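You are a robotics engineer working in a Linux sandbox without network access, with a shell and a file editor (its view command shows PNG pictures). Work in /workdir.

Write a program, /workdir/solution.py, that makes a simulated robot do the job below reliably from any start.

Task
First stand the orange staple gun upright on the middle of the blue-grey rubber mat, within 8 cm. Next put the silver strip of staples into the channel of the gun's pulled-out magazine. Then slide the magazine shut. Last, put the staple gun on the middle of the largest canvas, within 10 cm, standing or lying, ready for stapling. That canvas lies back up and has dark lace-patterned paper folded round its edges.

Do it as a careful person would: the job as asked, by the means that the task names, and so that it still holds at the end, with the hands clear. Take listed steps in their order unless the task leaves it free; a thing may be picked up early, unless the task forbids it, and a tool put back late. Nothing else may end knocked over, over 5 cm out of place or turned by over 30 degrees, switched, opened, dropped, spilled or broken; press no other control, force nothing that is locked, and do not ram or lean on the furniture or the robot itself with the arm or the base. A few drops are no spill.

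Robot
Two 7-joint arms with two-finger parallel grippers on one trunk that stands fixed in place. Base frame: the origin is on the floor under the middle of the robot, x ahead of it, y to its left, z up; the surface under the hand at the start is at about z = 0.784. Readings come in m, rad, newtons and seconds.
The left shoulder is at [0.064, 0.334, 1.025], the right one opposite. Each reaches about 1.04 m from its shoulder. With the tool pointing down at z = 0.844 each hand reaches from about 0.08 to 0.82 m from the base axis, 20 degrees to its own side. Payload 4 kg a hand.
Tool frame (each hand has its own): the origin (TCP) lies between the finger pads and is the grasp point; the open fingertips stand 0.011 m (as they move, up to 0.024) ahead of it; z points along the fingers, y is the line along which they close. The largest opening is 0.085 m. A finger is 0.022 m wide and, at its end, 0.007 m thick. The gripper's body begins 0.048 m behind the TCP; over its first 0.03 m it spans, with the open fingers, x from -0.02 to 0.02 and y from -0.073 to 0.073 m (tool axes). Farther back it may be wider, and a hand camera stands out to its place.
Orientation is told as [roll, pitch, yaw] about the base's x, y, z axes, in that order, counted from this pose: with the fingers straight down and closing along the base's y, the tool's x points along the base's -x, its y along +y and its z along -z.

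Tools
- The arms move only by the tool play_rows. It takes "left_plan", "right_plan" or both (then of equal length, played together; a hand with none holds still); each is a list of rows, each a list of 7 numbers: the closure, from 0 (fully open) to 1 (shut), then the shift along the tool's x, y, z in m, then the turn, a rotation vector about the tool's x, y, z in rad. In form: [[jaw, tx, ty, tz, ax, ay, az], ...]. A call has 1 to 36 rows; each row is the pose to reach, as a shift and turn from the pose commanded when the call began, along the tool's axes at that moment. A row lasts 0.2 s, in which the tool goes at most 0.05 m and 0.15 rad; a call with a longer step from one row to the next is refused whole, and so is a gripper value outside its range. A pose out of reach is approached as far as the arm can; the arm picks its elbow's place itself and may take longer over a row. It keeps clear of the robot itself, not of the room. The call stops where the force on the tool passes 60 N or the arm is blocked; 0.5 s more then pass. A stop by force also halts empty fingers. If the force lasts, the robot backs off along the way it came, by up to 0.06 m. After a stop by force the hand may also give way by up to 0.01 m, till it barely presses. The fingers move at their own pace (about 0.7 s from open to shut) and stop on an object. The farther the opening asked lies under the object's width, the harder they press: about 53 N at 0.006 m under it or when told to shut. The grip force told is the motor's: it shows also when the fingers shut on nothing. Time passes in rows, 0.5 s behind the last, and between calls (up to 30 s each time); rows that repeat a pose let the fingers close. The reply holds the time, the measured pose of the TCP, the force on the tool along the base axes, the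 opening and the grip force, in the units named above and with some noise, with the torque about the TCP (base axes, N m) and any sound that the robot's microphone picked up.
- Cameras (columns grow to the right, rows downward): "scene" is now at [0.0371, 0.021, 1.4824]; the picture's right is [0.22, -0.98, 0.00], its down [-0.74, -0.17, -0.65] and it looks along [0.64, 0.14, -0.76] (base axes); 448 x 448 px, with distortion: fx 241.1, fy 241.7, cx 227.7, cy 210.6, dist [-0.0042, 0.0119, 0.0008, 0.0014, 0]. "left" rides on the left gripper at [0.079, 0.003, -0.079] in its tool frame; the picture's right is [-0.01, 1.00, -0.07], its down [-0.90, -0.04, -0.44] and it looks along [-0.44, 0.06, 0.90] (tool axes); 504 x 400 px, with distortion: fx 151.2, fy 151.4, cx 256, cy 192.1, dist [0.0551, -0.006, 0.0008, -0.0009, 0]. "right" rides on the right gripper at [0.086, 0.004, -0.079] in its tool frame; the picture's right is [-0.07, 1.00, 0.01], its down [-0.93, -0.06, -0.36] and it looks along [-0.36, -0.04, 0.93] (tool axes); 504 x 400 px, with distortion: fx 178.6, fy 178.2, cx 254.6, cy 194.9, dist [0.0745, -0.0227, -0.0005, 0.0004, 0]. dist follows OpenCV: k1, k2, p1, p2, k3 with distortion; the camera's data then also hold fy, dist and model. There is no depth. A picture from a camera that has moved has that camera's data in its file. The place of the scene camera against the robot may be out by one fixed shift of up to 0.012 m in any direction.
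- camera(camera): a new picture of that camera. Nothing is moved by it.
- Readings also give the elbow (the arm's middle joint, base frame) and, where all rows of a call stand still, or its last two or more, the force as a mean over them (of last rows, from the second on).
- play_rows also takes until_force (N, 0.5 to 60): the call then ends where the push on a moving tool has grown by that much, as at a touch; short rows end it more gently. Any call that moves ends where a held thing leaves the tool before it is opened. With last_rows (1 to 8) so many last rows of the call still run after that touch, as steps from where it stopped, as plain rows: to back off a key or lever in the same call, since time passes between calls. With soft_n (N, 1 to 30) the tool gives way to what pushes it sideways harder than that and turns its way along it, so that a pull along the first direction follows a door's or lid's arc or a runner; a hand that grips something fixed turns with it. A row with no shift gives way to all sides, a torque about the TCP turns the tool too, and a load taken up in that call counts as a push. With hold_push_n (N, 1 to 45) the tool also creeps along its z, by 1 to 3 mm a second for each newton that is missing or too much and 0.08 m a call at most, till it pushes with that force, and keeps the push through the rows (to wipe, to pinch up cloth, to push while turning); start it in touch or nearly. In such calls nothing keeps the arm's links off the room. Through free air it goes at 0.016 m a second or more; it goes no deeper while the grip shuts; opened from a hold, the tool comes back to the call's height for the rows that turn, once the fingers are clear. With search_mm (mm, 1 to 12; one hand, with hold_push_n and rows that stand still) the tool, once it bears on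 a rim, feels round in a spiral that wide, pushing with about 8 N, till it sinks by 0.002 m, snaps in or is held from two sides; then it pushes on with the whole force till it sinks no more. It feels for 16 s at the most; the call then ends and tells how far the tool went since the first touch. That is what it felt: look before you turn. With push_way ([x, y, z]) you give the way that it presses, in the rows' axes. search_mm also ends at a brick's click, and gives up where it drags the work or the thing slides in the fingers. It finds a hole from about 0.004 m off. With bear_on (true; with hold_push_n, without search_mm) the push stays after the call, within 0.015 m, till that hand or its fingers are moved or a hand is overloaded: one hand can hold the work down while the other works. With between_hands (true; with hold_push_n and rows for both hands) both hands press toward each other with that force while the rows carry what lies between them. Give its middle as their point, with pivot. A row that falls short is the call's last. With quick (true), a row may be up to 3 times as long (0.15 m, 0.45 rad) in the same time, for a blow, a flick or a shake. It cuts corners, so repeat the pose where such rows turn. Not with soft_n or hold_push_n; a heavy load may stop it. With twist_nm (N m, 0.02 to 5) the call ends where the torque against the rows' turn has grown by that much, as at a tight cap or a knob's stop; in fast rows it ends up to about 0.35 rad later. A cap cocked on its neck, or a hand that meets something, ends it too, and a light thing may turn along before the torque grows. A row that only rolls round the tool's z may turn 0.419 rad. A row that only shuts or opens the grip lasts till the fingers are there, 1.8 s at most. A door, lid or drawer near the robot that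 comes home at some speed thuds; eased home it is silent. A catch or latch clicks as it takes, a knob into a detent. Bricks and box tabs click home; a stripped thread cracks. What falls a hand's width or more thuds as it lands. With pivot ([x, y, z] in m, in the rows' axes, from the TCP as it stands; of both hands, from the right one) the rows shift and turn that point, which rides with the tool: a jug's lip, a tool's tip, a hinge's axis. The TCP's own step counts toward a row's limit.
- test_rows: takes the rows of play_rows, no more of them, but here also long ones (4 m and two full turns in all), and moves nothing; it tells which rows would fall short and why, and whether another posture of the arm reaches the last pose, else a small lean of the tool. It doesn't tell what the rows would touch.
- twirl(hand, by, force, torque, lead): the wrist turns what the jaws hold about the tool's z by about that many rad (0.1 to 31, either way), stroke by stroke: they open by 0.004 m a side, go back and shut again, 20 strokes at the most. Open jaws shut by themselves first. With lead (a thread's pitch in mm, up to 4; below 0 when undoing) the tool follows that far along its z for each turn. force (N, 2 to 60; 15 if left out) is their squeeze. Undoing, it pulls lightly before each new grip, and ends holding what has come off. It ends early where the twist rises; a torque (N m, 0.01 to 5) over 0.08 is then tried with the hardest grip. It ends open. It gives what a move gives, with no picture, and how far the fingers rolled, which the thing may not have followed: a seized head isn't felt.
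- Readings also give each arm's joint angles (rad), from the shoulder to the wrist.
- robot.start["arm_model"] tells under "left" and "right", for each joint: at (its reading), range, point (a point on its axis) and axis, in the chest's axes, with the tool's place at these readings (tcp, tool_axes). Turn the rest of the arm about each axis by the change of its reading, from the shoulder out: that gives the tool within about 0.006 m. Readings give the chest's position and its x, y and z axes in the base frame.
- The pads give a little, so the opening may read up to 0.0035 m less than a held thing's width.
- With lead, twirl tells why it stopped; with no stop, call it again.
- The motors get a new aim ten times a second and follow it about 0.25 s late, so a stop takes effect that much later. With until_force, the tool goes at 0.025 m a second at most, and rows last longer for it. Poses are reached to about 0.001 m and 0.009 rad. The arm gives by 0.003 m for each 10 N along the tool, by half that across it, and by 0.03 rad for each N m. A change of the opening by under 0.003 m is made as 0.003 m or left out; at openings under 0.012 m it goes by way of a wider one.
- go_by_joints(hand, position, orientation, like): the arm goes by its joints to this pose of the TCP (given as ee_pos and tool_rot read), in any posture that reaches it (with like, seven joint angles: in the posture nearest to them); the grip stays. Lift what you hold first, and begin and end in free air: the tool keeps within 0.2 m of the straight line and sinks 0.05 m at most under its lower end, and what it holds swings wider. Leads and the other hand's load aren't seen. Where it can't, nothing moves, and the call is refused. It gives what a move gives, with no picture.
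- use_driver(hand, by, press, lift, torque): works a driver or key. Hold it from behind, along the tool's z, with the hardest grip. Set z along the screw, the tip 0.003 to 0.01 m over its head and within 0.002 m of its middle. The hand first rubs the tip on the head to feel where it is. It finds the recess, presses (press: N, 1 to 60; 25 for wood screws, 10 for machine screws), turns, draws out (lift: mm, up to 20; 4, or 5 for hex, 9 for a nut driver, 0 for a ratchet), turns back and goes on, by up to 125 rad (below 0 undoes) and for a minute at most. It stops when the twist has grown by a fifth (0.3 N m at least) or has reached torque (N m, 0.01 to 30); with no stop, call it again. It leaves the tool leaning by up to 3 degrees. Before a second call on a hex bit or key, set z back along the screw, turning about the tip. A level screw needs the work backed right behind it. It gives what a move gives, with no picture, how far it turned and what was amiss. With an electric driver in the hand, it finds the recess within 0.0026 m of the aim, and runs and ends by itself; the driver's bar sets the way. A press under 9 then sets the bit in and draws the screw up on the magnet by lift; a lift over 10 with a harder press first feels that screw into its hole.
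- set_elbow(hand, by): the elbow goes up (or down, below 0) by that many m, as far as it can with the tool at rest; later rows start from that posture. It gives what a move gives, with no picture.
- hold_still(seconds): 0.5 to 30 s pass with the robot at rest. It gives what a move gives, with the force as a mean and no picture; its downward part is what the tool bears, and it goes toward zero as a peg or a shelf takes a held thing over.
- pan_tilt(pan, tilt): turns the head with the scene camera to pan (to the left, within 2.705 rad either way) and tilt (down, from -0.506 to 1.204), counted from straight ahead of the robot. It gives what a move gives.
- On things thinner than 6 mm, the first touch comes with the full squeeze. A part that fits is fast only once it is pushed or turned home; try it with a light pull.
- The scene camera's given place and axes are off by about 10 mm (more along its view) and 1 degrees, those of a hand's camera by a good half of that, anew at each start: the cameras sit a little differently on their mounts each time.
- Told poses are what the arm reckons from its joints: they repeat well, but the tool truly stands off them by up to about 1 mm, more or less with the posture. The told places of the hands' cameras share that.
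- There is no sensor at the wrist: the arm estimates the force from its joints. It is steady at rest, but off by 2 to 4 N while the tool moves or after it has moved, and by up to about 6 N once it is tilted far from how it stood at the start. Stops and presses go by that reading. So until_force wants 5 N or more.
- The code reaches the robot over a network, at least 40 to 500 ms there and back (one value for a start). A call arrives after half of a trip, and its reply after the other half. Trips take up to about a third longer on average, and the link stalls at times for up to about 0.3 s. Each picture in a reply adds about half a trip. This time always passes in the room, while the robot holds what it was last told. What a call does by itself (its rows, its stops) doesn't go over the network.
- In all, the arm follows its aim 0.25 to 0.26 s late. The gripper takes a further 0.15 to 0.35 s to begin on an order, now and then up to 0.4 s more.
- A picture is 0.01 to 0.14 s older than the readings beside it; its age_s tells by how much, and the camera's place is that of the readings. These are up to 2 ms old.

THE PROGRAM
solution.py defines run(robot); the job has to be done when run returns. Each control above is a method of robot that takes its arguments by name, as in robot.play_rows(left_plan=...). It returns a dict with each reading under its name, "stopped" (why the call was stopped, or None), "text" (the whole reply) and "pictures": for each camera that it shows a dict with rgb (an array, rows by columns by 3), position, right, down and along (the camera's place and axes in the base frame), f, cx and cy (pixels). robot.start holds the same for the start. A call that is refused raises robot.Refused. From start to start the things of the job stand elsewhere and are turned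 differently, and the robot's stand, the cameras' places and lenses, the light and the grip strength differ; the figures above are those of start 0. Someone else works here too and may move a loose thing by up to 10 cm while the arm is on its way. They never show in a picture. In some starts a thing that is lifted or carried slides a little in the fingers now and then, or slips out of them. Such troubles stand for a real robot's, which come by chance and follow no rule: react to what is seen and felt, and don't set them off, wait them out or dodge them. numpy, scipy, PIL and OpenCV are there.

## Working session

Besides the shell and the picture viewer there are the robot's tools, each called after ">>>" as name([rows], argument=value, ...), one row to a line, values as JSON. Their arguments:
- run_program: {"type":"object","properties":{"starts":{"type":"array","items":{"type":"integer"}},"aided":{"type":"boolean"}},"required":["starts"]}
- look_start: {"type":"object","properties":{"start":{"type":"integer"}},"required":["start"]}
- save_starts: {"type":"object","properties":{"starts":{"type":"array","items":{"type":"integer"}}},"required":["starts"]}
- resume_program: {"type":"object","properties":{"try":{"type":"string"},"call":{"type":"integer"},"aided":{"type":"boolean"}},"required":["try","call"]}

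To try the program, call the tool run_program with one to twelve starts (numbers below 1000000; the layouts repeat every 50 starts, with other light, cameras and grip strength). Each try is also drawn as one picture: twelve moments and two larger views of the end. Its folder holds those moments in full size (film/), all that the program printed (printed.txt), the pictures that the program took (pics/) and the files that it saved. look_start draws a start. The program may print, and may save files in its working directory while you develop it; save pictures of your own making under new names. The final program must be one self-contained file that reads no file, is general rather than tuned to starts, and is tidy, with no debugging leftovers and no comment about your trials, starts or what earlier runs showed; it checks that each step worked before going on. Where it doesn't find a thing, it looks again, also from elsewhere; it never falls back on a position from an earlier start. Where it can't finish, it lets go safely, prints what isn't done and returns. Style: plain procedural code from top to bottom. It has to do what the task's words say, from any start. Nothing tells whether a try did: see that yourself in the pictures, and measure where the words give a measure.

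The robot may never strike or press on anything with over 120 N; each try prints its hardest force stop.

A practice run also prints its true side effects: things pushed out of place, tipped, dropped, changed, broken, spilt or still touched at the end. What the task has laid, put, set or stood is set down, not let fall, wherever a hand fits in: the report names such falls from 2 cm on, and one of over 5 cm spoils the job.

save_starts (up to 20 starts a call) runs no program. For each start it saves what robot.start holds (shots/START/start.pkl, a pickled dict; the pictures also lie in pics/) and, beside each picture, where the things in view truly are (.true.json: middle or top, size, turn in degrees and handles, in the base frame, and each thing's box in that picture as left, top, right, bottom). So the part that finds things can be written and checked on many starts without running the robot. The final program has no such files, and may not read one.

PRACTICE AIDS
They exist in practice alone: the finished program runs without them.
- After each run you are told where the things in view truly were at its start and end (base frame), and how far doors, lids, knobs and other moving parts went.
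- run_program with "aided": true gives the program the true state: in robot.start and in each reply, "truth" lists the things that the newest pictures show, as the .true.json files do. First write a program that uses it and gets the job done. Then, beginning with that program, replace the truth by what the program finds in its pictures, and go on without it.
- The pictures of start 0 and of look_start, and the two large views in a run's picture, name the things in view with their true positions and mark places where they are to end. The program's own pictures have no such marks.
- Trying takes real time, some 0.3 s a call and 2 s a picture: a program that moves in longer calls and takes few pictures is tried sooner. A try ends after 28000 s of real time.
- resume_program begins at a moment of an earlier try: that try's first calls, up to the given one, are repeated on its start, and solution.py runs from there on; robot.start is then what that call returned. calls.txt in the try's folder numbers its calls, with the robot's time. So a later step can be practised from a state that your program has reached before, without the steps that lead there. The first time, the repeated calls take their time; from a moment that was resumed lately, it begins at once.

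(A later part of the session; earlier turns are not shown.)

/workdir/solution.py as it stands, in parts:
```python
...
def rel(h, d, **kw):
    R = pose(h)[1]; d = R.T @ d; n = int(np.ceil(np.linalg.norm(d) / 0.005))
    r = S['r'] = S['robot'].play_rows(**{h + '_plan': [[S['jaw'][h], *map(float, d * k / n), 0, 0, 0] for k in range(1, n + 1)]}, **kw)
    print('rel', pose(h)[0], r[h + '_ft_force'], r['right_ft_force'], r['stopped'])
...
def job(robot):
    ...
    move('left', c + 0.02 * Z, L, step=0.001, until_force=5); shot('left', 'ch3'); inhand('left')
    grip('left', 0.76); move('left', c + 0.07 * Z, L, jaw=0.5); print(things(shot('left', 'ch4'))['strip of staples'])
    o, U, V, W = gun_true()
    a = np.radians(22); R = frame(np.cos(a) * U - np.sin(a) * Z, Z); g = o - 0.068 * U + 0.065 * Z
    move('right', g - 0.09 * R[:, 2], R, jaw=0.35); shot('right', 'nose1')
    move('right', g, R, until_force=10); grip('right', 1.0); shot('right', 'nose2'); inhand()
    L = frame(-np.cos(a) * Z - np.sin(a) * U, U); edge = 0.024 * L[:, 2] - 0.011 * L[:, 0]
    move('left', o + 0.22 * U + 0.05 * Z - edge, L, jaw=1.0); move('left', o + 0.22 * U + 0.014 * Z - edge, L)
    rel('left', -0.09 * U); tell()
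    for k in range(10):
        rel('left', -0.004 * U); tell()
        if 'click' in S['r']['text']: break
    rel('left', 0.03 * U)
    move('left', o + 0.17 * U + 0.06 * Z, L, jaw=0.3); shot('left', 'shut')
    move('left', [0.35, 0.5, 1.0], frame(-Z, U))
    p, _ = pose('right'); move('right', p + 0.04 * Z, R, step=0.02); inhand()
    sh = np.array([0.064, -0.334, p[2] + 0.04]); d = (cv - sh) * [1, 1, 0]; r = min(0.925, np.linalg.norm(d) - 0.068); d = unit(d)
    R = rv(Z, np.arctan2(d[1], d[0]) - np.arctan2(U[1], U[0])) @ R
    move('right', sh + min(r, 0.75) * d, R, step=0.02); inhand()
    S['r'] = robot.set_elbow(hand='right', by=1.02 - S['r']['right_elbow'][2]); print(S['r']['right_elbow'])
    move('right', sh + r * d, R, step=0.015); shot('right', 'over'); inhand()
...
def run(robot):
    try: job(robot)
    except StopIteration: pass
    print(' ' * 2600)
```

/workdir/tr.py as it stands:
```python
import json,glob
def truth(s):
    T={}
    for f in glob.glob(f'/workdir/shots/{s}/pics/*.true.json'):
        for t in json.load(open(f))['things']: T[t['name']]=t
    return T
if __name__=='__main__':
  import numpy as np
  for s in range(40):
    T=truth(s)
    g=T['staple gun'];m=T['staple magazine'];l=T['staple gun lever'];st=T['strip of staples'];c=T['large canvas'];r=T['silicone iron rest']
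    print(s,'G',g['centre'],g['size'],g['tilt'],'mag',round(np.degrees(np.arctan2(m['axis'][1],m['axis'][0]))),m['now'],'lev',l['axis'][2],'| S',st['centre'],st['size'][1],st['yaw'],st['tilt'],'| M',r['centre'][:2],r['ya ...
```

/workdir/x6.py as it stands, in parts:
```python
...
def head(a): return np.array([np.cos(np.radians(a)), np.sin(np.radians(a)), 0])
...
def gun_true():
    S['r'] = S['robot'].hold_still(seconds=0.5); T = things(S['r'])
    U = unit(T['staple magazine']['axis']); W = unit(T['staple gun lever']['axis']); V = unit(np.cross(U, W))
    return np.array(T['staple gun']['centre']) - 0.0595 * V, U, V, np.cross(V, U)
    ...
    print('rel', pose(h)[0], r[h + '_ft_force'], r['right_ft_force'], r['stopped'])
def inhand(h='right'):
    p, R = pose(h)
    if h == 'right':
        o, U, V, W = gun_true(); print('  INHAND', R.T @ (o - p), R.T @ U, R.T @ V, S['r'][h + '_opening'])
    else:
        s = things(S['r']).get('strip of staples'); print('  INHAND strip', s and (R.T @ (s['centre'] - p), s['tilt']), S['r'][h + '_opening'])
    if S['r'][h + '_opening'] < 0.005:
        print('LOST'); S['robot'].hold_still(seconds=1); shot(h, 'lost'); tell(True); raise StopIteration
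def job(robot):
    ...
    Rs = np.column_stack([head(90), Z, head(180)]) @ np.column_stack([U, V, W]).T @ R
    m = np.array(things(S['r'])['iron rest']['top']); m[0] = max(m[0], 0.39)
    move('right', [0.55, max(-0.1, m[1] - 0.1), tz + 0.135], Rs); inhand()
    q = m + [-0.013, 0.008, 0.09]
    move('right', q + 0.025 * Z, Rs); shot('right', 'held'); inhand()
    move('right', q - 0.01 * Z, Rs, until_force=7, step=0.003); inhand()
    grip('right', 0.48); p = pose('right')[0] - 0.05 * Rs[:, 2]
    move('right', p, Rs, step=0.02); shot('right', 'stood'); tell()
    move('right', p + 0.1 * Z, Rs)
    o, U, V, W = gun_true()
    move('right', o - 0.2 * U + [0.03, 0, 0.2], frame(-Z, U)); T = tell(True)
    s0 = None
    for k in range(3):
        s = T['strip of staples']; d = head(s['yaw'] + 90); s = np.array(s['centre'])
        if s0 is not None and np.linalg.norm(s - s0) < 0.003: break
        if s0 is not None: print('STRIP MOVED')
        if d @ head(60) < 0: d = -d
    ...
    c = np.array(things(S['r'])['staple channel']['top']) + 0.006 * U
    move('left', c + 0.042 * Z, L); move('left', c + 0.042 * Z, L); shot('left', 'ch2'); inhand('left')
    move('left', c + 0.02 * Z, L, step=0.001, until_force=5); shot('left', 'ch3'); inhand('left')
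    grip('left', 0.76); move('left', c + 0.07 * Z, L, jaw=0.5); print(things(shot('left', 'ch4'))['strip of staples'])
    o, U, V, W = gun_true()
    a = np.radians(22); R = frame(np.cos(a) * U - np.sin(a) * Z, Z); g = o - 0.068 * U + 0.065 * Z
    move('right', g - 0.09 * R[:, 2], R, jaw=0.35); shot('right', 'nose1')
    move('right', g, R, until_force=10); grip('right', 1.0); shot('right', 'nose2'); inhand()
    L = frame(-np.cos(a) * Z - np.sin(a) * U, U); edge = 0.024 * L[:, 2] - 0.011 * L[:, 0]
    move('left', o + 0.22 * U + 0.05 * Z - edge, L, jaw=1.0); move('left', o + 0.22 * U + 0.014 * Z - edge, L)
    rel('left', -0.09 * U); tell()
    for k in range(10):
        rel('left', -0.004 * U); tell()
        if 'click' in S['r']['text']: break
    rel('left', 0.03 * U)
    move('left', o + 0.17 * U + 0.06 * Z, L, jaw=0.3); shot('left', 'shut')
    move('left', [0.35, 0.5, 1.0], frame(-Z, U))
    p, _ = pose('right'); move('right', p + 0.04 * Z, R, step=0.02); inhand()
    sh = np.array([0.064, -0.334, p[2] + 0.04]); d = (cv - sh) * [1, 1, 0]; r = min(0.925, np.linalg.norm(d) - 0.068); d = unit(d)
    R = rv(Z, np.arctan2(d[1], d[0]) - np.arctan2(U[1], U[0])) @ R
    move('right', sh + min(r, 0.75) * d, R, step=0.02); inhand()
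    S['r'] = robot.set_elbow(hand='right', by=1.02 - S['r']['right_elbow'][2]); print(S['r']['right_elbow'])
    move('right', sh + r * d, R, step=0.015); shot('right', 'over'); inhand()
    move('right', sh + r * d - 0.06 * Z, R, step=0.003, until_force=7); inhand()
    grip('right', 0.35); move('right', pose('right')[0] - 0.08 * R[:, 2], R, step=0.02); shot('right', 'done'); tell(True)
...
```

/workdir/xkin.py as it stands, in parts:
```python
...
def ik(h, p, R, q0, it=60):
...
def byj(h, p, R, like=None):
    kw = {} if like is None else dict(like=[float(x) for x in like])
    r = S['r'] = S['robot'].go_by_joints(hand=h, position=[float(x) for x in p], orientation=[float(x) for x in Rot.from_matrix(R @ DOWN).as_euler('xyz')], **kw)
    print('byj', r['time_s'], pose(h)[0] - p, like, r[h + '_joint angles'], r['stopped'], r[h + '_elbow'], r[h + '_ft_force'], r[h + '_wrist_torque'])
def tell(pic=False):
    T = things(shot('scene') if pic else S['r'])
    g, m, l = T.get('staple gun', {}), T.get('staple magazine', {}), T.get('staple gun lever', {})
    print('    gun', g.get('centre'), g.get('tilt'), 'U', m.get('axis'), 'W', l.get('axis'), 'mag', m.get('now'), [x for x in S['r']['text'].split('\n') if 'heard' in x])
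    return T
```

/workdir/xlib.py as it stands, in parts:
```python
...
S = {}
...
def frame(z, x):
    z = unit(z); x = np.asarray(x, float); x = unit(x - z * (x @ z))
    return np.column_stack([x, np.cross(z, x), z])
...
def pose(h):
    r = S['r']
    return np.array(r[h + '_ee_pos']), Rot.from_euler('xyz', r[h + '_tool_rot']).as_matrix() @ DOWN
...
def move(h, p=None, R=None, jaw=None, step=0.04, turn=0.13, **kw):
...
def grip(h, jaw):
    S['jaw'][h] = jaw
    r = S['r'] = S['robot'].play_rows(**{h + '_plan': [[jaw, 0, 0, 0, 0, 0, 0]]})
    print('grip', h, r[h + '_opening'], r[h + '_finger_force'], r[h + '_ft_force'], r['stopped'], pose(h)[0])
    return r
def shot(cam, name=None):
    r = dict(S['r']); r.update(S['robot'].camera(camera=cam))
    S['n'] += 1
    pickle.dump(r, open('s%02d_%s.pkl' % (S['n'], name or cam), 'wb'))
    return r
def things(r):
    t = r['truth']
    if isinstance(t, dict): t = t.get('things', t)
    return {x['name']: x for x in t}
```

View /workdir/v/a.png

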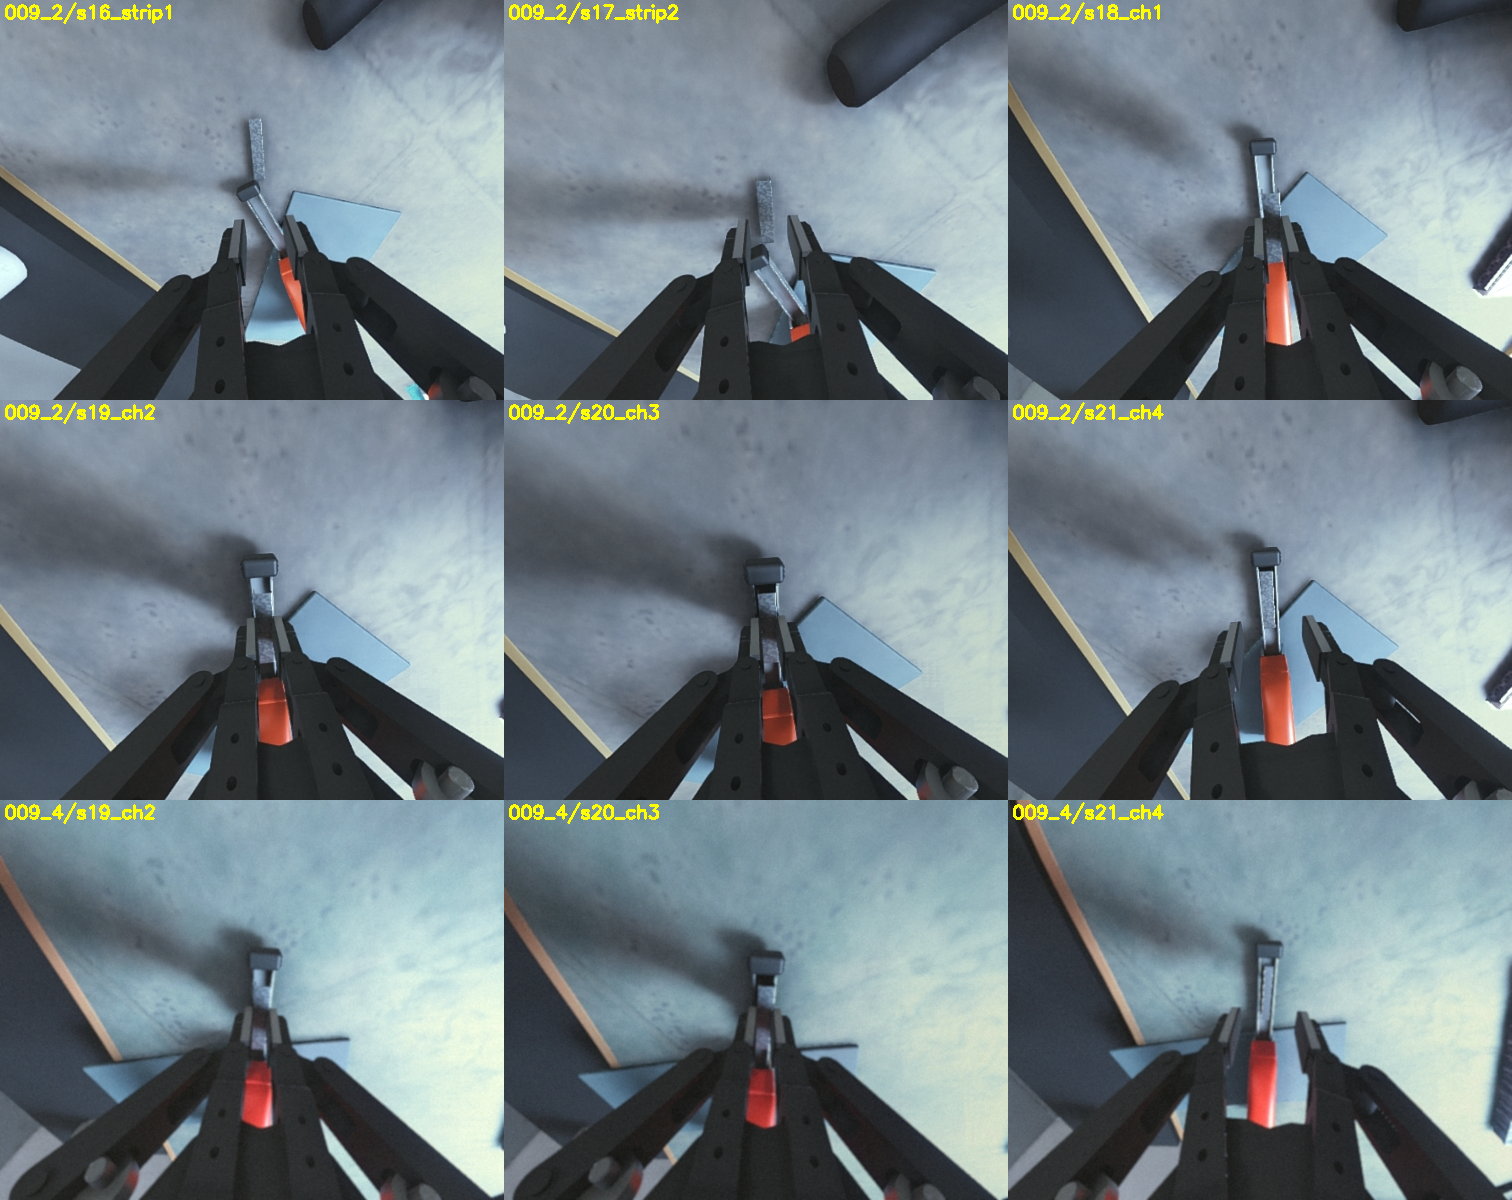

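```bash
cd /workdir && python3 - <<'EOF'
s=open('x6.py').read()
a=s.index("    move('right', p + 0.1 * Z, Rs)")
b=s.index("    L = frame(-np.cos(a) * Z - np.sin(a) * U, U); edge")
new='''    move('right', [p[0], max(p[1], -0.02), p[2] + 0.18], Rs)
    p = np.array([0.7, -0.2, 1.1]); byj('right', p, Rs, ik('right', p, Rs, [0.5, 0.6, 0, 2.1, -0.5, -1.2, -0.9]))
    p = np.array([0.65, -0.34, 1.08]); R = frame([1, 0, -1], [1, -1, 1]); byj('right', p, R, ik('right', p, R, [0, 0.3, 0, 1.8, 0, 0.2, -0.6]))
    p = np.array([0.5, -0.36, 1.05]); R = frame(-Z, head(90)); byj('right', p, R, ik('right', p, R, [-0.9, 0.57, -1.43, 1.59, 0.56, 1.48, 1.02]))
    shot('right', 'nose0'); tell(True)
    a = np.radians(22)
    for k in range(3):
        o, U, V, W = gun_true()
        R = frame(np.cos(a) * U - np.sin(a) * Z, Z); g = o - 0.068 * U + 0.065 * Z
        if k == 0:
            p = g - 0.12 * R[:, 2] + 0.05 * Z; byj('right', p, R, ik('right', p, R, [-0.59, 1.4, -1.4, 1.8, 0.96, 0.67, 0.83])); shot('right', 'nose1')
        move('right', g - 0.07 * R[:, 2], R, jaw=0.2); shot('right', 'nose2')
        if np.linalg.norm(gun_true()[0] - o) < 0.004: break
        print('STANDING GUN MOVED')
    move('right', g, R, until_force=10); grip('right', 1.0); shot('right', 'nose3'); inhand()
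    o, U, V, W = gun_true()
    move('left', o + 0.2 * U + 0.19 * Z, frame(-Z, U)); shot('left', 'gunL1')
    move('left', o + 0.16 * U + 0.08 * Z, frame(-Z, U)); shot('left', 'gunL2')
    for attempt in range(3):
      try:
        T = tell(True); s0 = None
        for k in range(3):
            s = T['strip of staples']; d = head(s['yaw'] + 90); print(s); s = np.array(s['centre'])
            if s0 is not None and np.linalg.norm(s - s0) < 0.003: break
            if s0 is not None: print('STRIP MOVED')
            if d @ head(60) < 0: d = -d
            L = frame(-Z, d); s0 = s
            move('left', s + 0.1 * Z - 0.02 * d, L, jaw=0.68); shot('left', 'strip1')
            move('left', s + 0.045 * Z, L); shot('left', 'strip2'); S['r'] = robot.hold_still(seconds=0.5); T = things(S['r'])
        move('left', s + 0.01 * Z, L, step=0.002, until_force=6); p = pose('left')[0]
        move('left', p + 0.004 * Z, L); grip('left', 1.0); inhand('left')
        move('left', p + 0.04 * Z, L, step=0.02); shot('left', 'strip3'); inhand('left')
        o, U, V, W = gun_true(); c = np.array(things(S['r'])['staple channel']['top']) + 0.006 * U; L = frame(-Z, U)
        move('left', c + 0.09 * U + 0.058 * Z, L, step=0.03); inhand('left')
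        move('left', c + 0.058 * Z, L, step=0.02); shot('left', 'ch1'); inhand('left')
        c = np.array(things(S['r'])['staple channel']['top']) + 0.006 * U
        move('left', c + 0.042 * Z, L); move('left', c + 0.042 * Z, L); shot('left', 'ch2'); inhand('left')
        break
      except StopIteration: pass
    move('left', c + 0.02 * Z, L, step=0.001, until_force=5); shot('left', 'ch3'); inhand('left')
    grip('left', 0.76); move('left', c + 0.07 * Z, L, jaw=0.5); print('STRIP IN', c, things(shot('left', 'ch4'))['strip of staples'])
    o, U, V, W = gun_true()
'''
s=s[:a]+new+s[b:]
s=s.replace("move('right', sh + min(r, 0.75) * d, R, step=0.02); inhand()","move('right', sh + min(r, 0.75) * d, R, step=0.02); shot('right', 'way'); shot('scene', 'wayS'); inhand()")
s=s.replace("def inhand(h='right'):\n","def inhand(h='right'):\n    if 'left the tool' in (S['r']['stopped'] or ''): print('SLIPPED OUT', h)\n")
open('x7.py','w').write(s)
EOF
cat xlib.py xkin.py x7.py > solution.py
```

```text
(no output)
```

>>> run_program(starts=[1,3,7,8,9,10], aided=true)

```text
start 1: the program ran to its end; ended at 196 s after 119 calls; force stops 0; side effects: none; picture: runs/010_start1/film.png
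truly, at the start (base frame, m): staple gun middle [0.515, -0.257, 0.789], turned 162.0 degrees; iron rest top [0.398, -0.001, 0.779], turned -98.0 degrees; strip of staples middle [0.652, 0.203, 0.778], turned -178.0 degrees; staple channel top [0.464, -0.109, 0.792], turned 162.0 degrees; staple magazine middle [0.469, -0.092, 0.792], slid to 0.0949 (shut 0.0, open 0.095); large canvas middle [0.91, 0.03, 0.782], turned 86.0 degrees; staple gun lever middle [0.592, -0.254, 0.787], turned to -0.0 degrees (shut 0.0, open 27.0); silicone iron rest middle [0.398, -0.001, 0.777], turned -98.0 degrees
truly, at the end (base frame, m): staple gun middle [0.91, 0.031, 0.835], turned -66.0 degrees; iron rest top [0.397, -0.001, 0.779], turned -98.0 degrees; staple channel top [0.957, 0.051, 0.779], turned -66.0 degrees; staple magazine middle [0.972, 0.058, 0.783], slid to 0.0 (shut 0.0, open 0.095); large canvas middle [0.91, 0.03, 0.782], turned 87.0 degrees; staple gun lever middle [0.915, 0.033, 0.912], turned to -0.0 degrees (shut 0.0, open 27.0); black lace paper middle [0.908, 0.032, 0.779], its own corners [[1.055, -0.114, 0.791], [1.062, 0.174, 0.796], [0.767, 0.193, 0.774], [0.75, -0.095, 0.793]], 86% lying open; staple box middle [0.589, 0.554, 0.784], turned -151.0 degrees; staple lifter middle [0.651, 0.453, 0.785], turned -8.0 degrees; claw hammer middle [0.734, 0.303, 0.788], turned 7.0 degrees; paste dish middle [1.092, -0.193, 0.789], turned -97.0 degrees; pine offcut middle [0.555, 0.71, 0.784], turned -13.0 degrees; lid middle [1.157, -0.099, 0.847], turned -109.0 degrees; small acrylic tin middle [1.157, -0.099, 0.81], turned -109.0 degrees; silicone iron rest middle [0.397, -0.001, 0.777], turned -98.0 degrees; flat brush middle [1.013, -0.344, 0.782],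 turned -75.0 degrees
truly, parts that move: staple magazine slides from 0 (shut) to 95 (open) mm: 94.9 at the start, 0 to 95 on the way, 0 at the end; staple gun lever turns from 0 (shut) to 27 (open) degrees: -0 at the start, -0 to -0 on the way, -0 at the end

start 3: the program ran to its end; ended at 194 s after 119 calls; force stops 0; side effects: none; picture: runs/010_start3/film.png
truly, at the start (base frame, m): staple gun middle [0.504, -0.235, 0.803], turned 163.0 degrees; iron rest top [0.414, -0.015, 0.791], turned -6.0 degrees; strip of staples middle [0.32, 0.171, 0.79], turned -49.0 degrees; staple channel top [0.441, -0.092, 0.81], turned 163.0 degrees; staple magazine middle [0.445, -0.075, 0.81], slid to 0.095 (shut 0.0, open 0.095); large canvas middle [0.748, -0.145, 0.794], turned 7.0 degrees; silicone iron rest middle [0.414, -0.015, 0.789], turned -6.0 degrees; staple gun lever middle [0.581, -0.226, 0.798], turned to -0.0 degrees (shut 0.0, open 27.0); small canvas middle [0.669, -0.638, 0.795], turned -83.0 degrees; teal dotted cotton middle [0.67, -0.638, 0.786], its own corners [[0.518, -0.517, 0.786], [0.548, -0.786, 0.786], [0.818, -0.757, 0.786], [0.787, -0.488, 0.787]], 100% lying open; black lace paper middle [0.749, -0.143, 0.79], its own corners [[0.633, -0.313, 0.803], [0.918, -0.268, 0.808], [0.881, 0.026, 0.786], [0.595, -0.01, 0.805]], 87% lying open
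truly, at the end (base frame, m): staple gun middle [0.748, -0.144, 0.847], turned -74.0 degrees; iron rest top [0.412, -0.015, 0.791], turned -6.0 degrees; staple channel top [0.797, -0.13, 0.791], turned -74.0 degrees; staple magazine middle [0.813, -0.126, 0.795], slid to 0.0 (shut 0.0, open 0.095); large canvas middle [0.748, -0.145, 0.794], turned 7.0 degrees; staple gun lever middle [0.754, -0.143, 0.924], turned to -0.0 degrees (shut 0.0, open 27.0); black lace paper middle [0.749, -0.143, 0.79], its own corners [[0.633, -0.313, 0.803], [0.918, -0.268, 0.808], [0.881, 0.026, 0.786], [0.595, -0.01, 0.805]], 87% lying open; staple box middle [0.5, 0.576, 0.796], turned -50.0 degrees; silicone iron rest middle [0.412, -0.015, 0.789], turned -6.0 degrees; staple lifter middle [0.579, 0.475, 0.797], turned 18.0 degrees; pine offcut middle [0.507, 0.741, 0.796], turned -15.0 degrees; sanding block middle [0.518, 0.822, 0.801], turned -2.0 degrees; claw hammer middle [0.63, 0.361, 0.8], turned 8.0 degrees
truly, parts that move: staple magazine slides from 0 (shut) to 95 (open) mm: 95 at the start, 0 to 95 on the way, 0 at the end; staple gun lever turns from 0 (shut) to 27 (open) degrees: -0 at the start, -0 to -0 on the way, -0 at the end

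start 7: the program ran to its end; ended at 215 s after 119 calls; force stops 0; side effects: none; picture: runs/010_start7/film.png
truly, at the start (base frame, m): staple gun middle [0.517, -0.197, 0.804], turned -160.0 degrees; iron rest top [0.476, 0.124, 0.795], turned 42.0 degrees; strip of staples middle [0.366, 0.399, 0.794], turned 85.0 degrees; staple channel top [0.462, -0.051, 0.804], turned -160.0 degrees; staple magazine middle [0.466, -0.034, 0.804], slid to 0.095 (shut 0.0, open 0.095); large canvas middle [0.875, 0.018, 0.798], turned 91.0 degrees; staple gun lever middle [0.594, -0.192, 0.803], turned to -0.0 degrees (shut 0.0, open 27.0); silicone iron rest middle [0.476, 0.124, 0.793], turned 42.0 degrees; staple lifter middle [0.628, 0.516, 0.801], turned -6.0 degrees; claw hammer middle [0.686, 0.401, 0.804], turned -26.0 degrees; staple box middle [0.565, 0.602, 0.8], turned -81.0 degrees
truly, at the end (base frame, m): staple gun middle [0.876, 0.018, 0.851], turned -67.0 degrees; iron rest top [0.475, 0.124, 0.795], turned 42.0 degrees; staple channel top [0.923, 0.038, 0.794], turned -67.0 degrees; staple magazine middle [0.938, 0.045, 0.799], slid to 0.0 (shut 0.0, open 0.095); large canvas middle [0.875, 0.018, 0.798], turned 91.0 degrees; staple gun lever middle [0.881, 0.02, 0.927], turned to -0.0 degrees (shut 0.0, open 27.0); black lace paper middle [0.873, 0.02, 0.794], its own corners [[1.03, -0.114, 0.807], [1.015, 0.173, 0.812], [0.719, 0.169, 0.79], [0.725, -0.119, 0.809]], 86% lying open; staple lifter middle [0.628, 0.516, 0.801], turned -6.0 degrees; staple box middle [0.565, 0.602, 0.8], turned -81.0 degrees; silicone iron rest middle [0.475, 0.124, 0.793], turned 42.0 degrees; flat brush middle [0.972, -0.282, 0.798],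 turned -168.0 degrees; pine offcut middle [0.53, 0.761, 0.8], turned 2.0 degrees; paste dish middle [1.093, -0.155, 0.805], turned -73.0 degrees; brush water glass middle [1.113, 0.1, 0.836], turned -141.0 degrees; claw hammer middle [0.686, 0.401, 0.804], turned -26.0 degrees; lid middle [1.167, -0.059, 0.863], turned -94.0 degrees
truly, parts that move: staple magazine slides from 0 (shut) to 95 (open) mm: 95 at the start, 0 to 95 on the way, 0 at the end; staple gun lever turns from 0 (shut) to 27 (open) degrees: -0 at the start, -0 to -0 on the way, -0 at the end

start 8: the program ran to its end; ended at 199 s after 117 calls; force stops 0; side effects: none; picture: runs/010_start8/film.png
truly, at the start (base frame, m): staple gun middle [0.54, -0.174, 0.789], turned -157.0 degrees; iron rest top [0.39, 0.089, 0.781], turned -7.0 degrees; strip of staples middle [0.281, 0.372, 0.779], turned -73.0 degrees; staple channel top [0.479, -0.03, 0.789], turned -157.0 degrees; staple magazine middle [0.483, -0.013, 0.789], slid to 0.095 (shut 0.0, open 0.095); large canvas middle [0.89, 0.125, 0.784], turned -172.0 degrees; silicone iron rest middle [0.39, 0.089, 0.778], turned -7.0 degrees; staple gun lever middle [0.617, -0.165, 0.789], turned to -0.0 degrees (shut 0.0, open 27.0); staple lifter middle [0.622, 0.545, 0.786], turned -4.0 degrees
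truly, at the end (base frame, m): staple gun middle [0.89, 0.125, 0.836], turned -61.0 degrees; iron rest top [0.389, 0.089, 0.781], turned -7.0 degrees; staple magazine middle [0.95, 0.159, 0.784], slid to 0.0 (shut 0.0, open 0.095); large canvas middle [0.89, 0.125, 0.784], turned -172.0 degrees; staple gun lever middle [0.895, 0.128, 0.913], turned to -0.0 degrees (shut 0.0, open 27.0); black lace paper middle [0.889, 0.123, 0.78], its own corners [[1.001, 0.296, 0.792], [0.718, 0.245, 0.798], [0.761, -0.048, 0.776], [1.046, -0.006, 0.794]], 86% lying open; staple lifter middle [0.622, 0.545, 0.786], turned -4.0 degrees; staple box middle [0.564, 0.634, 0.785], turned -115.0 degrees; pine offcut middle [0.531, 0.748, 0.785], turned 34.0 degrees; brush water glass middle [1.126, 0.167, 0.821], turned -99.0 degrees; silicone iron rest middle [0.389, 0.089, 0.778], turned -7.0 degrees; claw hammer middle [0.728, 0.461, 0.79], turned 8.0 degrees; flat brush middle [1.076, -0.246, 0.783], turned -69.0 degrees; paste dish middle [1.182, -0.076, 0.79], turned -102.0 degrees
truly, parts that move: staple magazine slides from 0 (shut) to 95 (open) mm: 95 at the start, 0 to 95 on the way, 0 at the end; staple gun lever turns from 0 (shut) to 27 (open) degrees: -0 at the start, -0 to -0 on the way, -0 at the end

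start 9: the program ran to its end; ended at 206 s after 118 calls; force stops 0; side effects: none; picture: runs/010_start9/film.png
truly, at the start (base frame, m): staple gun middle [0.493, -0.271, 0.793], turned 158.0 degrees; iron rest top [0.468, 0.03, 0.784], turned 9.0 degrees; strip of staples middle [0.334, 0.264, 0.782], turned -86.0 degrees; staple channel top [0.455, -0.119, 0.796], turned 158.0 degrees; staple magazine middle [0.461, -0.103, 0.796], slid to 0.0949 (shut 0.0, open 0.095); large canvas middle [0.784, -0.127, 0.787], turned 177.0 degrees; silicone iron rest middle [0.468, 0.03, 0.781], turned 9.0 degrees; staple gun lever middle [0.57, -0.275, 0.791], turned to -0.0 degrees (shut 0.0, open 27.0); staple lifter middle [0.691, 0.419, 0.789], turned -7.0 degrees
truly, at the end (base frame, m): staple gun middle [0.784, -0.126, 0.839], turned -73.0 degrees; iron rest top [0.465, 0.03, 0.784], turned 9.0 degrees; staple channel top [0.833, -0.111, 0.783], turned -73.0 degrees; staple magazine middle [0.849, -0.107, 0.787], slid to 0.0 (shut 0.0, open 0.095); large canvas middle [0.784, -0.127, 0.787], turned 177.0 degrees; staple gun lever middle [0.789, -0.124, 0.916], turned to -0.0 degrees (shut 0.0, open 27.0); black lace paper middle [0.782, -0.129, 0.783], its own corners [[0.926, 0.019, 0.795], [0.638, 0.024, 0.8], [0.623, -0.272, 0.779], [0.911, -0.286, 0.797]], 86% lying open; silicone iron rest middle [0.465, 0.03, 0.781], turned 9.0 degrees; staple box middle [0.636, 0.514, 0.788], turned -133.0 degrees; staple lifter middle [0.691, 0.419, 0.789], turned -7.0 degrees; flat brush middle [0.936, -0.391, 0.786], turned -122.0 degrees; pine offcut middle [0.66, 0.69, 0.788], turned -25.0 degrees
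truly, parts that move: staple magazine slides from 0 (shut) to 95 (open) mm: 94.9 at the start, 0 to 94.9 on the way, 0 at the end; staple gun lever turns from 0 (shut) to 27 (open) degrees: -0 at the start, -0 to -0 on the way, -0 at the end

start 10: the program ran to its end; ended at 185 s after 119 calls; force stops 0; side effects: none; picture: runs/010_start10/film.png
truly, at the start (base frame, m): staple gun middle [0.544, -0.19, 0.793], turned -154.0 degrees; iron rest top [0.347, -0.011, 0.785], turned 12.0 degrees; strip of staples middle [0.282, 0.249, 0.783], turned -171.0 degrees; staple channel top [0.476, -0.05, 0.793], turned -154.0 degrees; staple magazine middle [0.479, -0.032, 0.793], slid to 0.095 (shut 0.0, open 0.095); large canvas middle [0.832, 0.109, 0.788], turned -65.0 degrees; staple gun lever middle [0.621, -0.178, 0.793], turned to -0.0 degrees (shut 0.0, open 27.0); silicone iron rest middle [0.347, -0.011, 0.782], turned 12.0 degrees; staple lifter middle [0.599, 0.52, 0.79], turned 9.0 degrees; claw hammer middle [0.641, 0.436, 0.793], turned 11.0 degrees; black lace paper middle [0.835, 0.108, 0.784], its own corners [[0.637, 0.168, 0.796], [0.766, -0.09, 0.801], [1.035, 0.033, 0.78], [0.915, 0.295, 0.798]], 87% lying open
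truly, at the end (base frame, m): staple gun middle [0.832, 0.11, 0.84], turned -60.0 degrees; iron rest top [0.346, -0.01, 0.785], turned 12.0 degrees; staple magazine middle [0.891, 0.144, 0.788], slid to 0.0 (shut 0.0, open 0.095); large canvas middle [0.832, 0.109, 0.788], turned -65.0 degrees; staple gun lever middle [0.837, 0.113, 0.917], turned to -0.0 degrees (shut 0.0, open 27.0); black lace paper middle [0.835, 0.108, 0.784], its own corners [[0.637, 0.168, 0.796], [0.766, -0.09, 0.801], [1.035, 0.033, 0.78], [0.915, 0.295, 0.798]], 87% lying open; staple lifter middle [0.599, 0.52, 0.79], turned 9.0 degrees; staple box middle [0.521, 0.606, 0.789], turned -89.0 degrees; pine offcut middle [0.52, 0.747, 0.789], turned -21.0 degrees; silicone iron rest middle [0.346, -0.01, 0.782], turned 12.0 degrees; claw hammer middle [0.641, 0.436, 0.793], turned 11.0 degrees; flat brush middle [1.049, -0.208, 0.787], turned -73.0 degrees; pencil middle [0.741, 0.579, 0.783], turned 10.0 degrees; brush water glass middle [1.128, 0.19, 0.825], turned -119.0 degrees
truly, parts that move: staple magazine slides from 0 (shut) to 95 (open) mm: 95 at the start, 0 to 95 on the way, 0 at the end; staple gun lever turns from 0 (shut) to 27 (open) degrees: -0 at the start, -0 to -0 on the way, -0 at the end
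```

```bash
cd /workdir; for s in 1 3 7 8 9 10; do echo == $s; grep -E "MOVED|SLIP|LOST|STRIP IN" runs/010_start$s/printed.txt | cut -c1-170; grep -E "^rel" runs/010_start$s/printed.txt | cut -c1-100 | tail -4 | head -3; grep "INHAND \[" runs/010_start$s/printed.txt | sed -n '1p;6p;7p;$p'; done
```

```text
== 1
STRIP IN [0.398 0.149 0.783] {'name': 'strip of staples', 'centre': [0.4, 0.149, 0.787], 'size': [0.011, 0.06, 0.008], 'yaw': 180.0, 'tilt': 0, 'foot_top_z': [0.783, 0.79
rel [0.4001 0.1334 0.8108] [2.3, 1.9, -0.4] [2.1, 1.1, -2.4] None
rel [0.4003 0.1301 0.8108] [2.3, 2.0, -0.9] [1.7, 0.5, -2.3] None
rel [0.4005 0.1257 0.8109] [2.4, 1.9, 0.6] [1.9, 0.6, -2.1] None
  INHAND [-0.0292  0.0856  0.0132] [-0.9134 -0.4071 -0.0001] [ 0.4071 -0.9134 -0.0015] 0.0259
  INHAND [-0.0297  0.0858  0.0127] [-0.9159 -0.4014 -0.0005] [ 0.4014 -0.9159  0.0029] 0.0259
  INHAND [-0.0345  0.0002  0.0868] [ 0.3726 -0.0031  0.928 ] [ 0.928  -0.0045 -0.3726] 0.0276
  INHAND [-0.0342 -0.0003  0.0877] [ 0.3781 -0.0059  0.9257] [ 0.9257 -0.0008 -0.3781] 0.0276
== 3
STRIP IN [0.4457 0.131  0.795 ] {'name': 'strip of staples', 'centre': [0.446, 0.131, 0.799], 'size': [0.011, 0.06, 0.008], 'yaw': -6.0, 'tilt': 0, 'foot_top_z': [0.795, 
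rel [0.4436 0.1156 0.8233] [0.0, 2.3, -0.8] [0.8, -4.7, 1.5] None
rel [0.4439 0.1115 0.8235] [1.9, 2.7, -1.3] [2.1, -1.0, 0.0] None
rel [0.4431 0.1071 0.8232] [0.3, 2.0, -0.3] [2.0, -0.2, -2.0] None
  INHAND [-0.0292  0.0865  0.013 ] [-0.9115 -0.4112  0.0017] [ 0.4112 -0.9115  0.0072] 0.0261
  INHAND [-0.0256  0.0858  0.031 ] [-0.9225 -0.378   0.0784] [ 0.3745 -0.9255 -0.0561] 0.0261
  INHAND [-0.0349  0.0001  0.0867] [0.3716 0.0012 0.9284] [ 0.9284 -0.0067 -0.3716] 0.0277
  INHAND [-0.034   0.0004  0.0869] [0.3744 0.0028 0.9272] [ 0.9272 -0.0082 -0.3744] 0.0277
== 7
STRIP IN [0.477 0.275 0.799] {'name': 'strip of staples', 'centre': [0.478, 0.277, 0.803], 'size': [0.011, 0.06, 0.008], 'yaw': -180.0, 'tilt': 0, 'foot_top_z': [0.799, 0
rel [0.4762 0.26   0.8278] [0.2, -0.1, -1.4] [1.8, 5.1, 0.0] None
rel [0.4762 0.2558 0.8276] [-0.6, 1.1, -1.1] [1.3, 4.2, -0.4] None
rel [0.4766 0.2517 0.8276] [-0.3, 0.4, -1.3] [2.3, 5.3, -0.7] None
  INHAND [-0.0285  0.0861  0.0132] [-0.9154 -0.4025  0.    ] [ 0.4025 -0.9154  0.0002] 0.0259
  INHAND [-0.029   0.0854  0.013 ] [-0.9175 -0.3977  0.0075] [ 0.3977 -0.9175 -0.0015] 0.0259
  INHAND [-0.0351  0.0007  0.0876] [0.3725 0.0123 0.9279] [ 0.928   0.0026 -0.3726] 0.0278
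  INHAND [-0.0347 -0.0002  0.087 ] [ 0.3716 -0.0009  0.9284] [ 0.9284  0.0033 -0.3716] 0.0278
== 8
STRIP IN [0.3962 0.233  0.784 ] {'name': 'strip of staples', 'centre': [0.396, 0.235, 0.789], 'size': [0.011, 0.06, 0.008], 'yaw': -1.0, 'tilt': 0, 'foot_top_z': [0.785, 
rel [0.3968 0.2256 0.8126] [0.4, 0.4, -1.7] [-0.2, 1.7, -1.9] None
rel [0.3967 0.2225 0.8127] [-0.1, 1.0, -1.5] [-0.3, 1.8, -2.3] None
rel [0.3959 0.2176 0.8126] [0.0, 0.6, -1.1] [-0.1, 1.1, -2.1] None
  INHAND [-0.0278  0.0866  0.0134] [-0.9178 -0.3971  0.0017] [ 0.3971 -0.9178  0.0038] 0.0257
  INHAND [-0.0222  0.0863  0.0132] [-0.9237 -0.3818  0.0306] [ 0.3818 -0.9242 -0.008 ] 0.0257
  INHAND [-0.0351 -0.0001  0.0872] [ 0.3716 -0.0002  0.9284] [ 0.9284  0.0052 -0.3716] 0.0277
  INHAND [-0.0398 -0.001   0.0861] [ 0.3323 -0.0053  0.9431] [ 0.9432 -0.0001 -0.3323] 0.0277
== 9
STRIP IN [0.4711 0.18   0.787 ] {'name': 'strip of staples', 'centre': [0.471, 0.18, 0.792], 'size': [0.011, 0.06, 0.008], 'yaw': 0.0, 'tilt': 0, 'foot_top_z': [0.788, 0.
rel [0.4703 0.1702 0.8159] [-0.3, 1.4, 0.4] [4.8, -2.8, -0.7] None
rel [0.4699 0.1658 0.8162] [-0.6, 1.0, 0.7] [4.8, -2.6, -1.0] None
rel [0.4699 0.1619 0.8161] [-0.7, 0.7, 0.3] [4.5, -2.6, -0.9] None
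  INHAND [-0.0297  0.0854  0.013 ] [-0.9078 -0.4195 -0.0037] [ 0.4195 -0.9078 -0.0006] 0.026
  INHAND [-0.0285  0.0852  0.0121] [-0.9135 -0.4068  0.0007] [ 0.4068 -0.9135  0.0011] 0.026
  INHAND [-0.0347  0.0019  0.0873] [ 0.3716 -0.0012  0.9284] [ 0.9284 -0.0052 -0.3716] 0.0276
  INHAND [-0.0348 -0.0003  0.0873] [ 0.3763 -0.0056  0.9265] [ 0.9265  0.0008 -0.3763] 0.0276
== 10
STRIP IN [0.3921 0.138  0.788 ] {'name': 'strip of staples', 'centre': [0.391, 0.14, 0.792], 'size': [0.011, 0.06, 0.008], 'yaw': -1.0, 'tilt': 180, 'foot_top_z': [0.788,
rel [0.3934 0.1223 0.818 ] [-0.3, 1.6, 0.3] [4.5, -0.6, 2.1] None
rel [0.3927 0.1182 0.8179] [1.0, 2.1, 0.0] [4.6, -1.4, 2.9] None
rel [0.3934 0.1146 0.818 ] [0.1, 0.7, 0.9] [4.8, -0.8, 1.9] None
  INHAND [-0.0303  0.0851  0.0128] [-0.9067 -0.4218  0.0031] [ 0.4218 -0.9067 -0.0047] 0.026
  INHAND [-0.0303  0.0856  0.0128] [-0.9085 -0.4178  0.0045] [ 0.4177 -0.9085 -0.0071] 0.026
  INHAND [-0.0355  0.0007  0.0873] [ 0.3735 -0.0026  0.9276] [ 0.9276 -0.0019 -0.3735] 0.0276
  INHAND [-0.0356 -0.0006  0.0879] [ 0.3744 -0.003   0.9272] [ 0.9272  0.     -0.3744] 0.0276
```

```bash
cd /workdir && python3 - <<'EOF'
from tr import truth
print([truth(s)['strip of staples']['tilt'] for s in range(40)])
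s=open('x7.py').read()
s=s.replace("    print(' ' * 2600)","    robot.pan_tilt(pan=0, tilt=-0.5)\n    if pose('left')[0][1] > 0.45: move('left', [0.1, 0.7, 1.1], frame(-Z, head(90)))\n    print(' ' * 2600)")
s=s.replace("    rel('left', -0.09 * U); tell()\n    for k in range(10):\n        rel('left', -0.004 * U); tell()\n        if 'click' in S['r']['text']: break\n","    rel('left', -0.11 * U); tell()\n")
open('x7.py','w').write(s)
EOF
cat xlib.py xkin.py x7.py > solution.py; grep -E "INHAND \[" runs/010_start3/printed.txt; grep byj runs/010_start3/printed.txt | cut -c1-220
```

```text
[0, 0, 0, 0, 0, 0, 0, 0, 0, 0, 0, 0, 0, 0, 0, 0, 0, 0, 0, 0, 0, 0, 0, 0, 0, 0, 0, 0, 0, 0, 0, 0, 0, 0, 0, 0, 0, 0, 0, 0]
  INHAND [-0.0292  0.0865  0.013 ] [-0.9115 -0.4112  0.0017] [ 0.4112 -0.9115  0.0072] 0.0261
  INHAND [-0.023   0.0853  0.0423] [-0.9252 -0.3739  0.0651] [ 0.3537 -0.9117 -0.2092] 0.0277
  INHAND [-0.0258  0.0869  0.0342] [-0.9195 -0.3863  0.0724] [ 0.3788 -0.9201 -0.0995] 0.0265
  INHAND [-0.0246  0.0861  0.0346] [-0.921  -0.3839  0.0659] [ 0.3762 -0.9206 -0.1046] 0.0265
  INHAND [-0.0253  0.0863  0.0308] [-0.9206 -0.383   0.0764] [ 0.3792 -0.9234 -0.0599] 0.0261
  INHAND [-0.0256  0.0858  0.031 ] [-0.9225 -0.378   0.0784] [ 0.3745 -0.9255 -0.0561] 0.0261
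  INHAND [-0.0349  0.0001  0.0867] [0.3716 0.0012 0.9284] [ 0.9284 -0.0067 -0.3716] 0.0277
  INHAND [-0.0336 -0.      0.0875] [ 0.3808 -0.0145  0.9246] [ 0.9246 -0.0053 -0.3809] 0.0277
  INHAND [-0.0344  0.0019  0.0874] [ 0.3744 -0.0081  0.9272] [ 0.9271 -0.0126 -0.3745] 0.0277
  INHAND [-0.0343  0.0002  0.0873] [ 0.3717 -0.0082  0.9283] [ 0.9283 -0.0082 -0.3717] 0.0277
  INHAND [-0.034   0.0004  0.0869] [0.3744 0.0028 0.9272] [ 0.9272 -0.0082 -0.3744] 0.0277
byj 7.8 [-0.0002 -0.0001 -0.0001] [-0.0359  0.0662  0.      1.8795  0.      1.1957  0.036 ] [0.068, 0.065, 0.112, 1.881, -0.009, 1.199, 0.047] None [0.088, 0.334, 1.4448] [1.2, 0.7, -0.8] [-0.14, 0.13, -0.02]
byj 16.4 [-0.0004 -0.0005  0.0002] [-0.0306  0.1582  0.0002  1.7729  0.0001  1.2106  0.0308] [0.017, 0.155, 0.058, 1.775, -0.009, 1.211, 0.044] None [0.1261, -0.3341, 1.4401] [0.4, 0.6, 0.3] [-0.01, -0.04, -0.05]
byj 89.4 [-0.0003 -0.0004 -0.0001] [ 0.3888  0.5489  0.0237  2.1471 -0.4052 -1.1525 -0.9749] [0.38, 0.55, 0.014, 2.149, -0.407, -1.159, -0.969] None [0.266, -0.2531, 1.3828] [-0.8, 2.3, 1.2] [-0.04, 0.12, -0.27]
byj 94.7 [-0.0001  0.0001 -0.0002] [-0.0667  0.2139 -0.0448  1.8088 -0.0286  0.3341 -0.5653] [-0.061, 0.211, -0.033, 1.817, -0.056, 0.325, -0.539] None [0.148, -0.3408, 1.4361] [-0.2, 1.5, -0.3] [-0.25, -0.14, -0.2]
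byj 100.3 [ 0.     -0.0002 -0.0002] [-0.7968  0.6511 -1.3393  1.4273  0.6313  1.5471  1.0677] [-0.791, 0.63, -1.304, 1.429, 0.609, 1.531, 1.089] None [0.224, -0.51, 1.368] [-0.5, -0.4, 1.1] [0.09, 0.04, -0.08]
byj 105.7 [ 0.0002  0.0001 -0.0002] [-1.2196  1.5781 -1.6901  2.1336  0.6934  0.7301  0.9013] [-1.223, 1.562, -1.677, 2.135, 0.675, 0.719, 0.923] None [0.1919, -0.73, 1.0349] [-0.9, -2.8, -1.2] [0.64, -0.21, -0.33]
```

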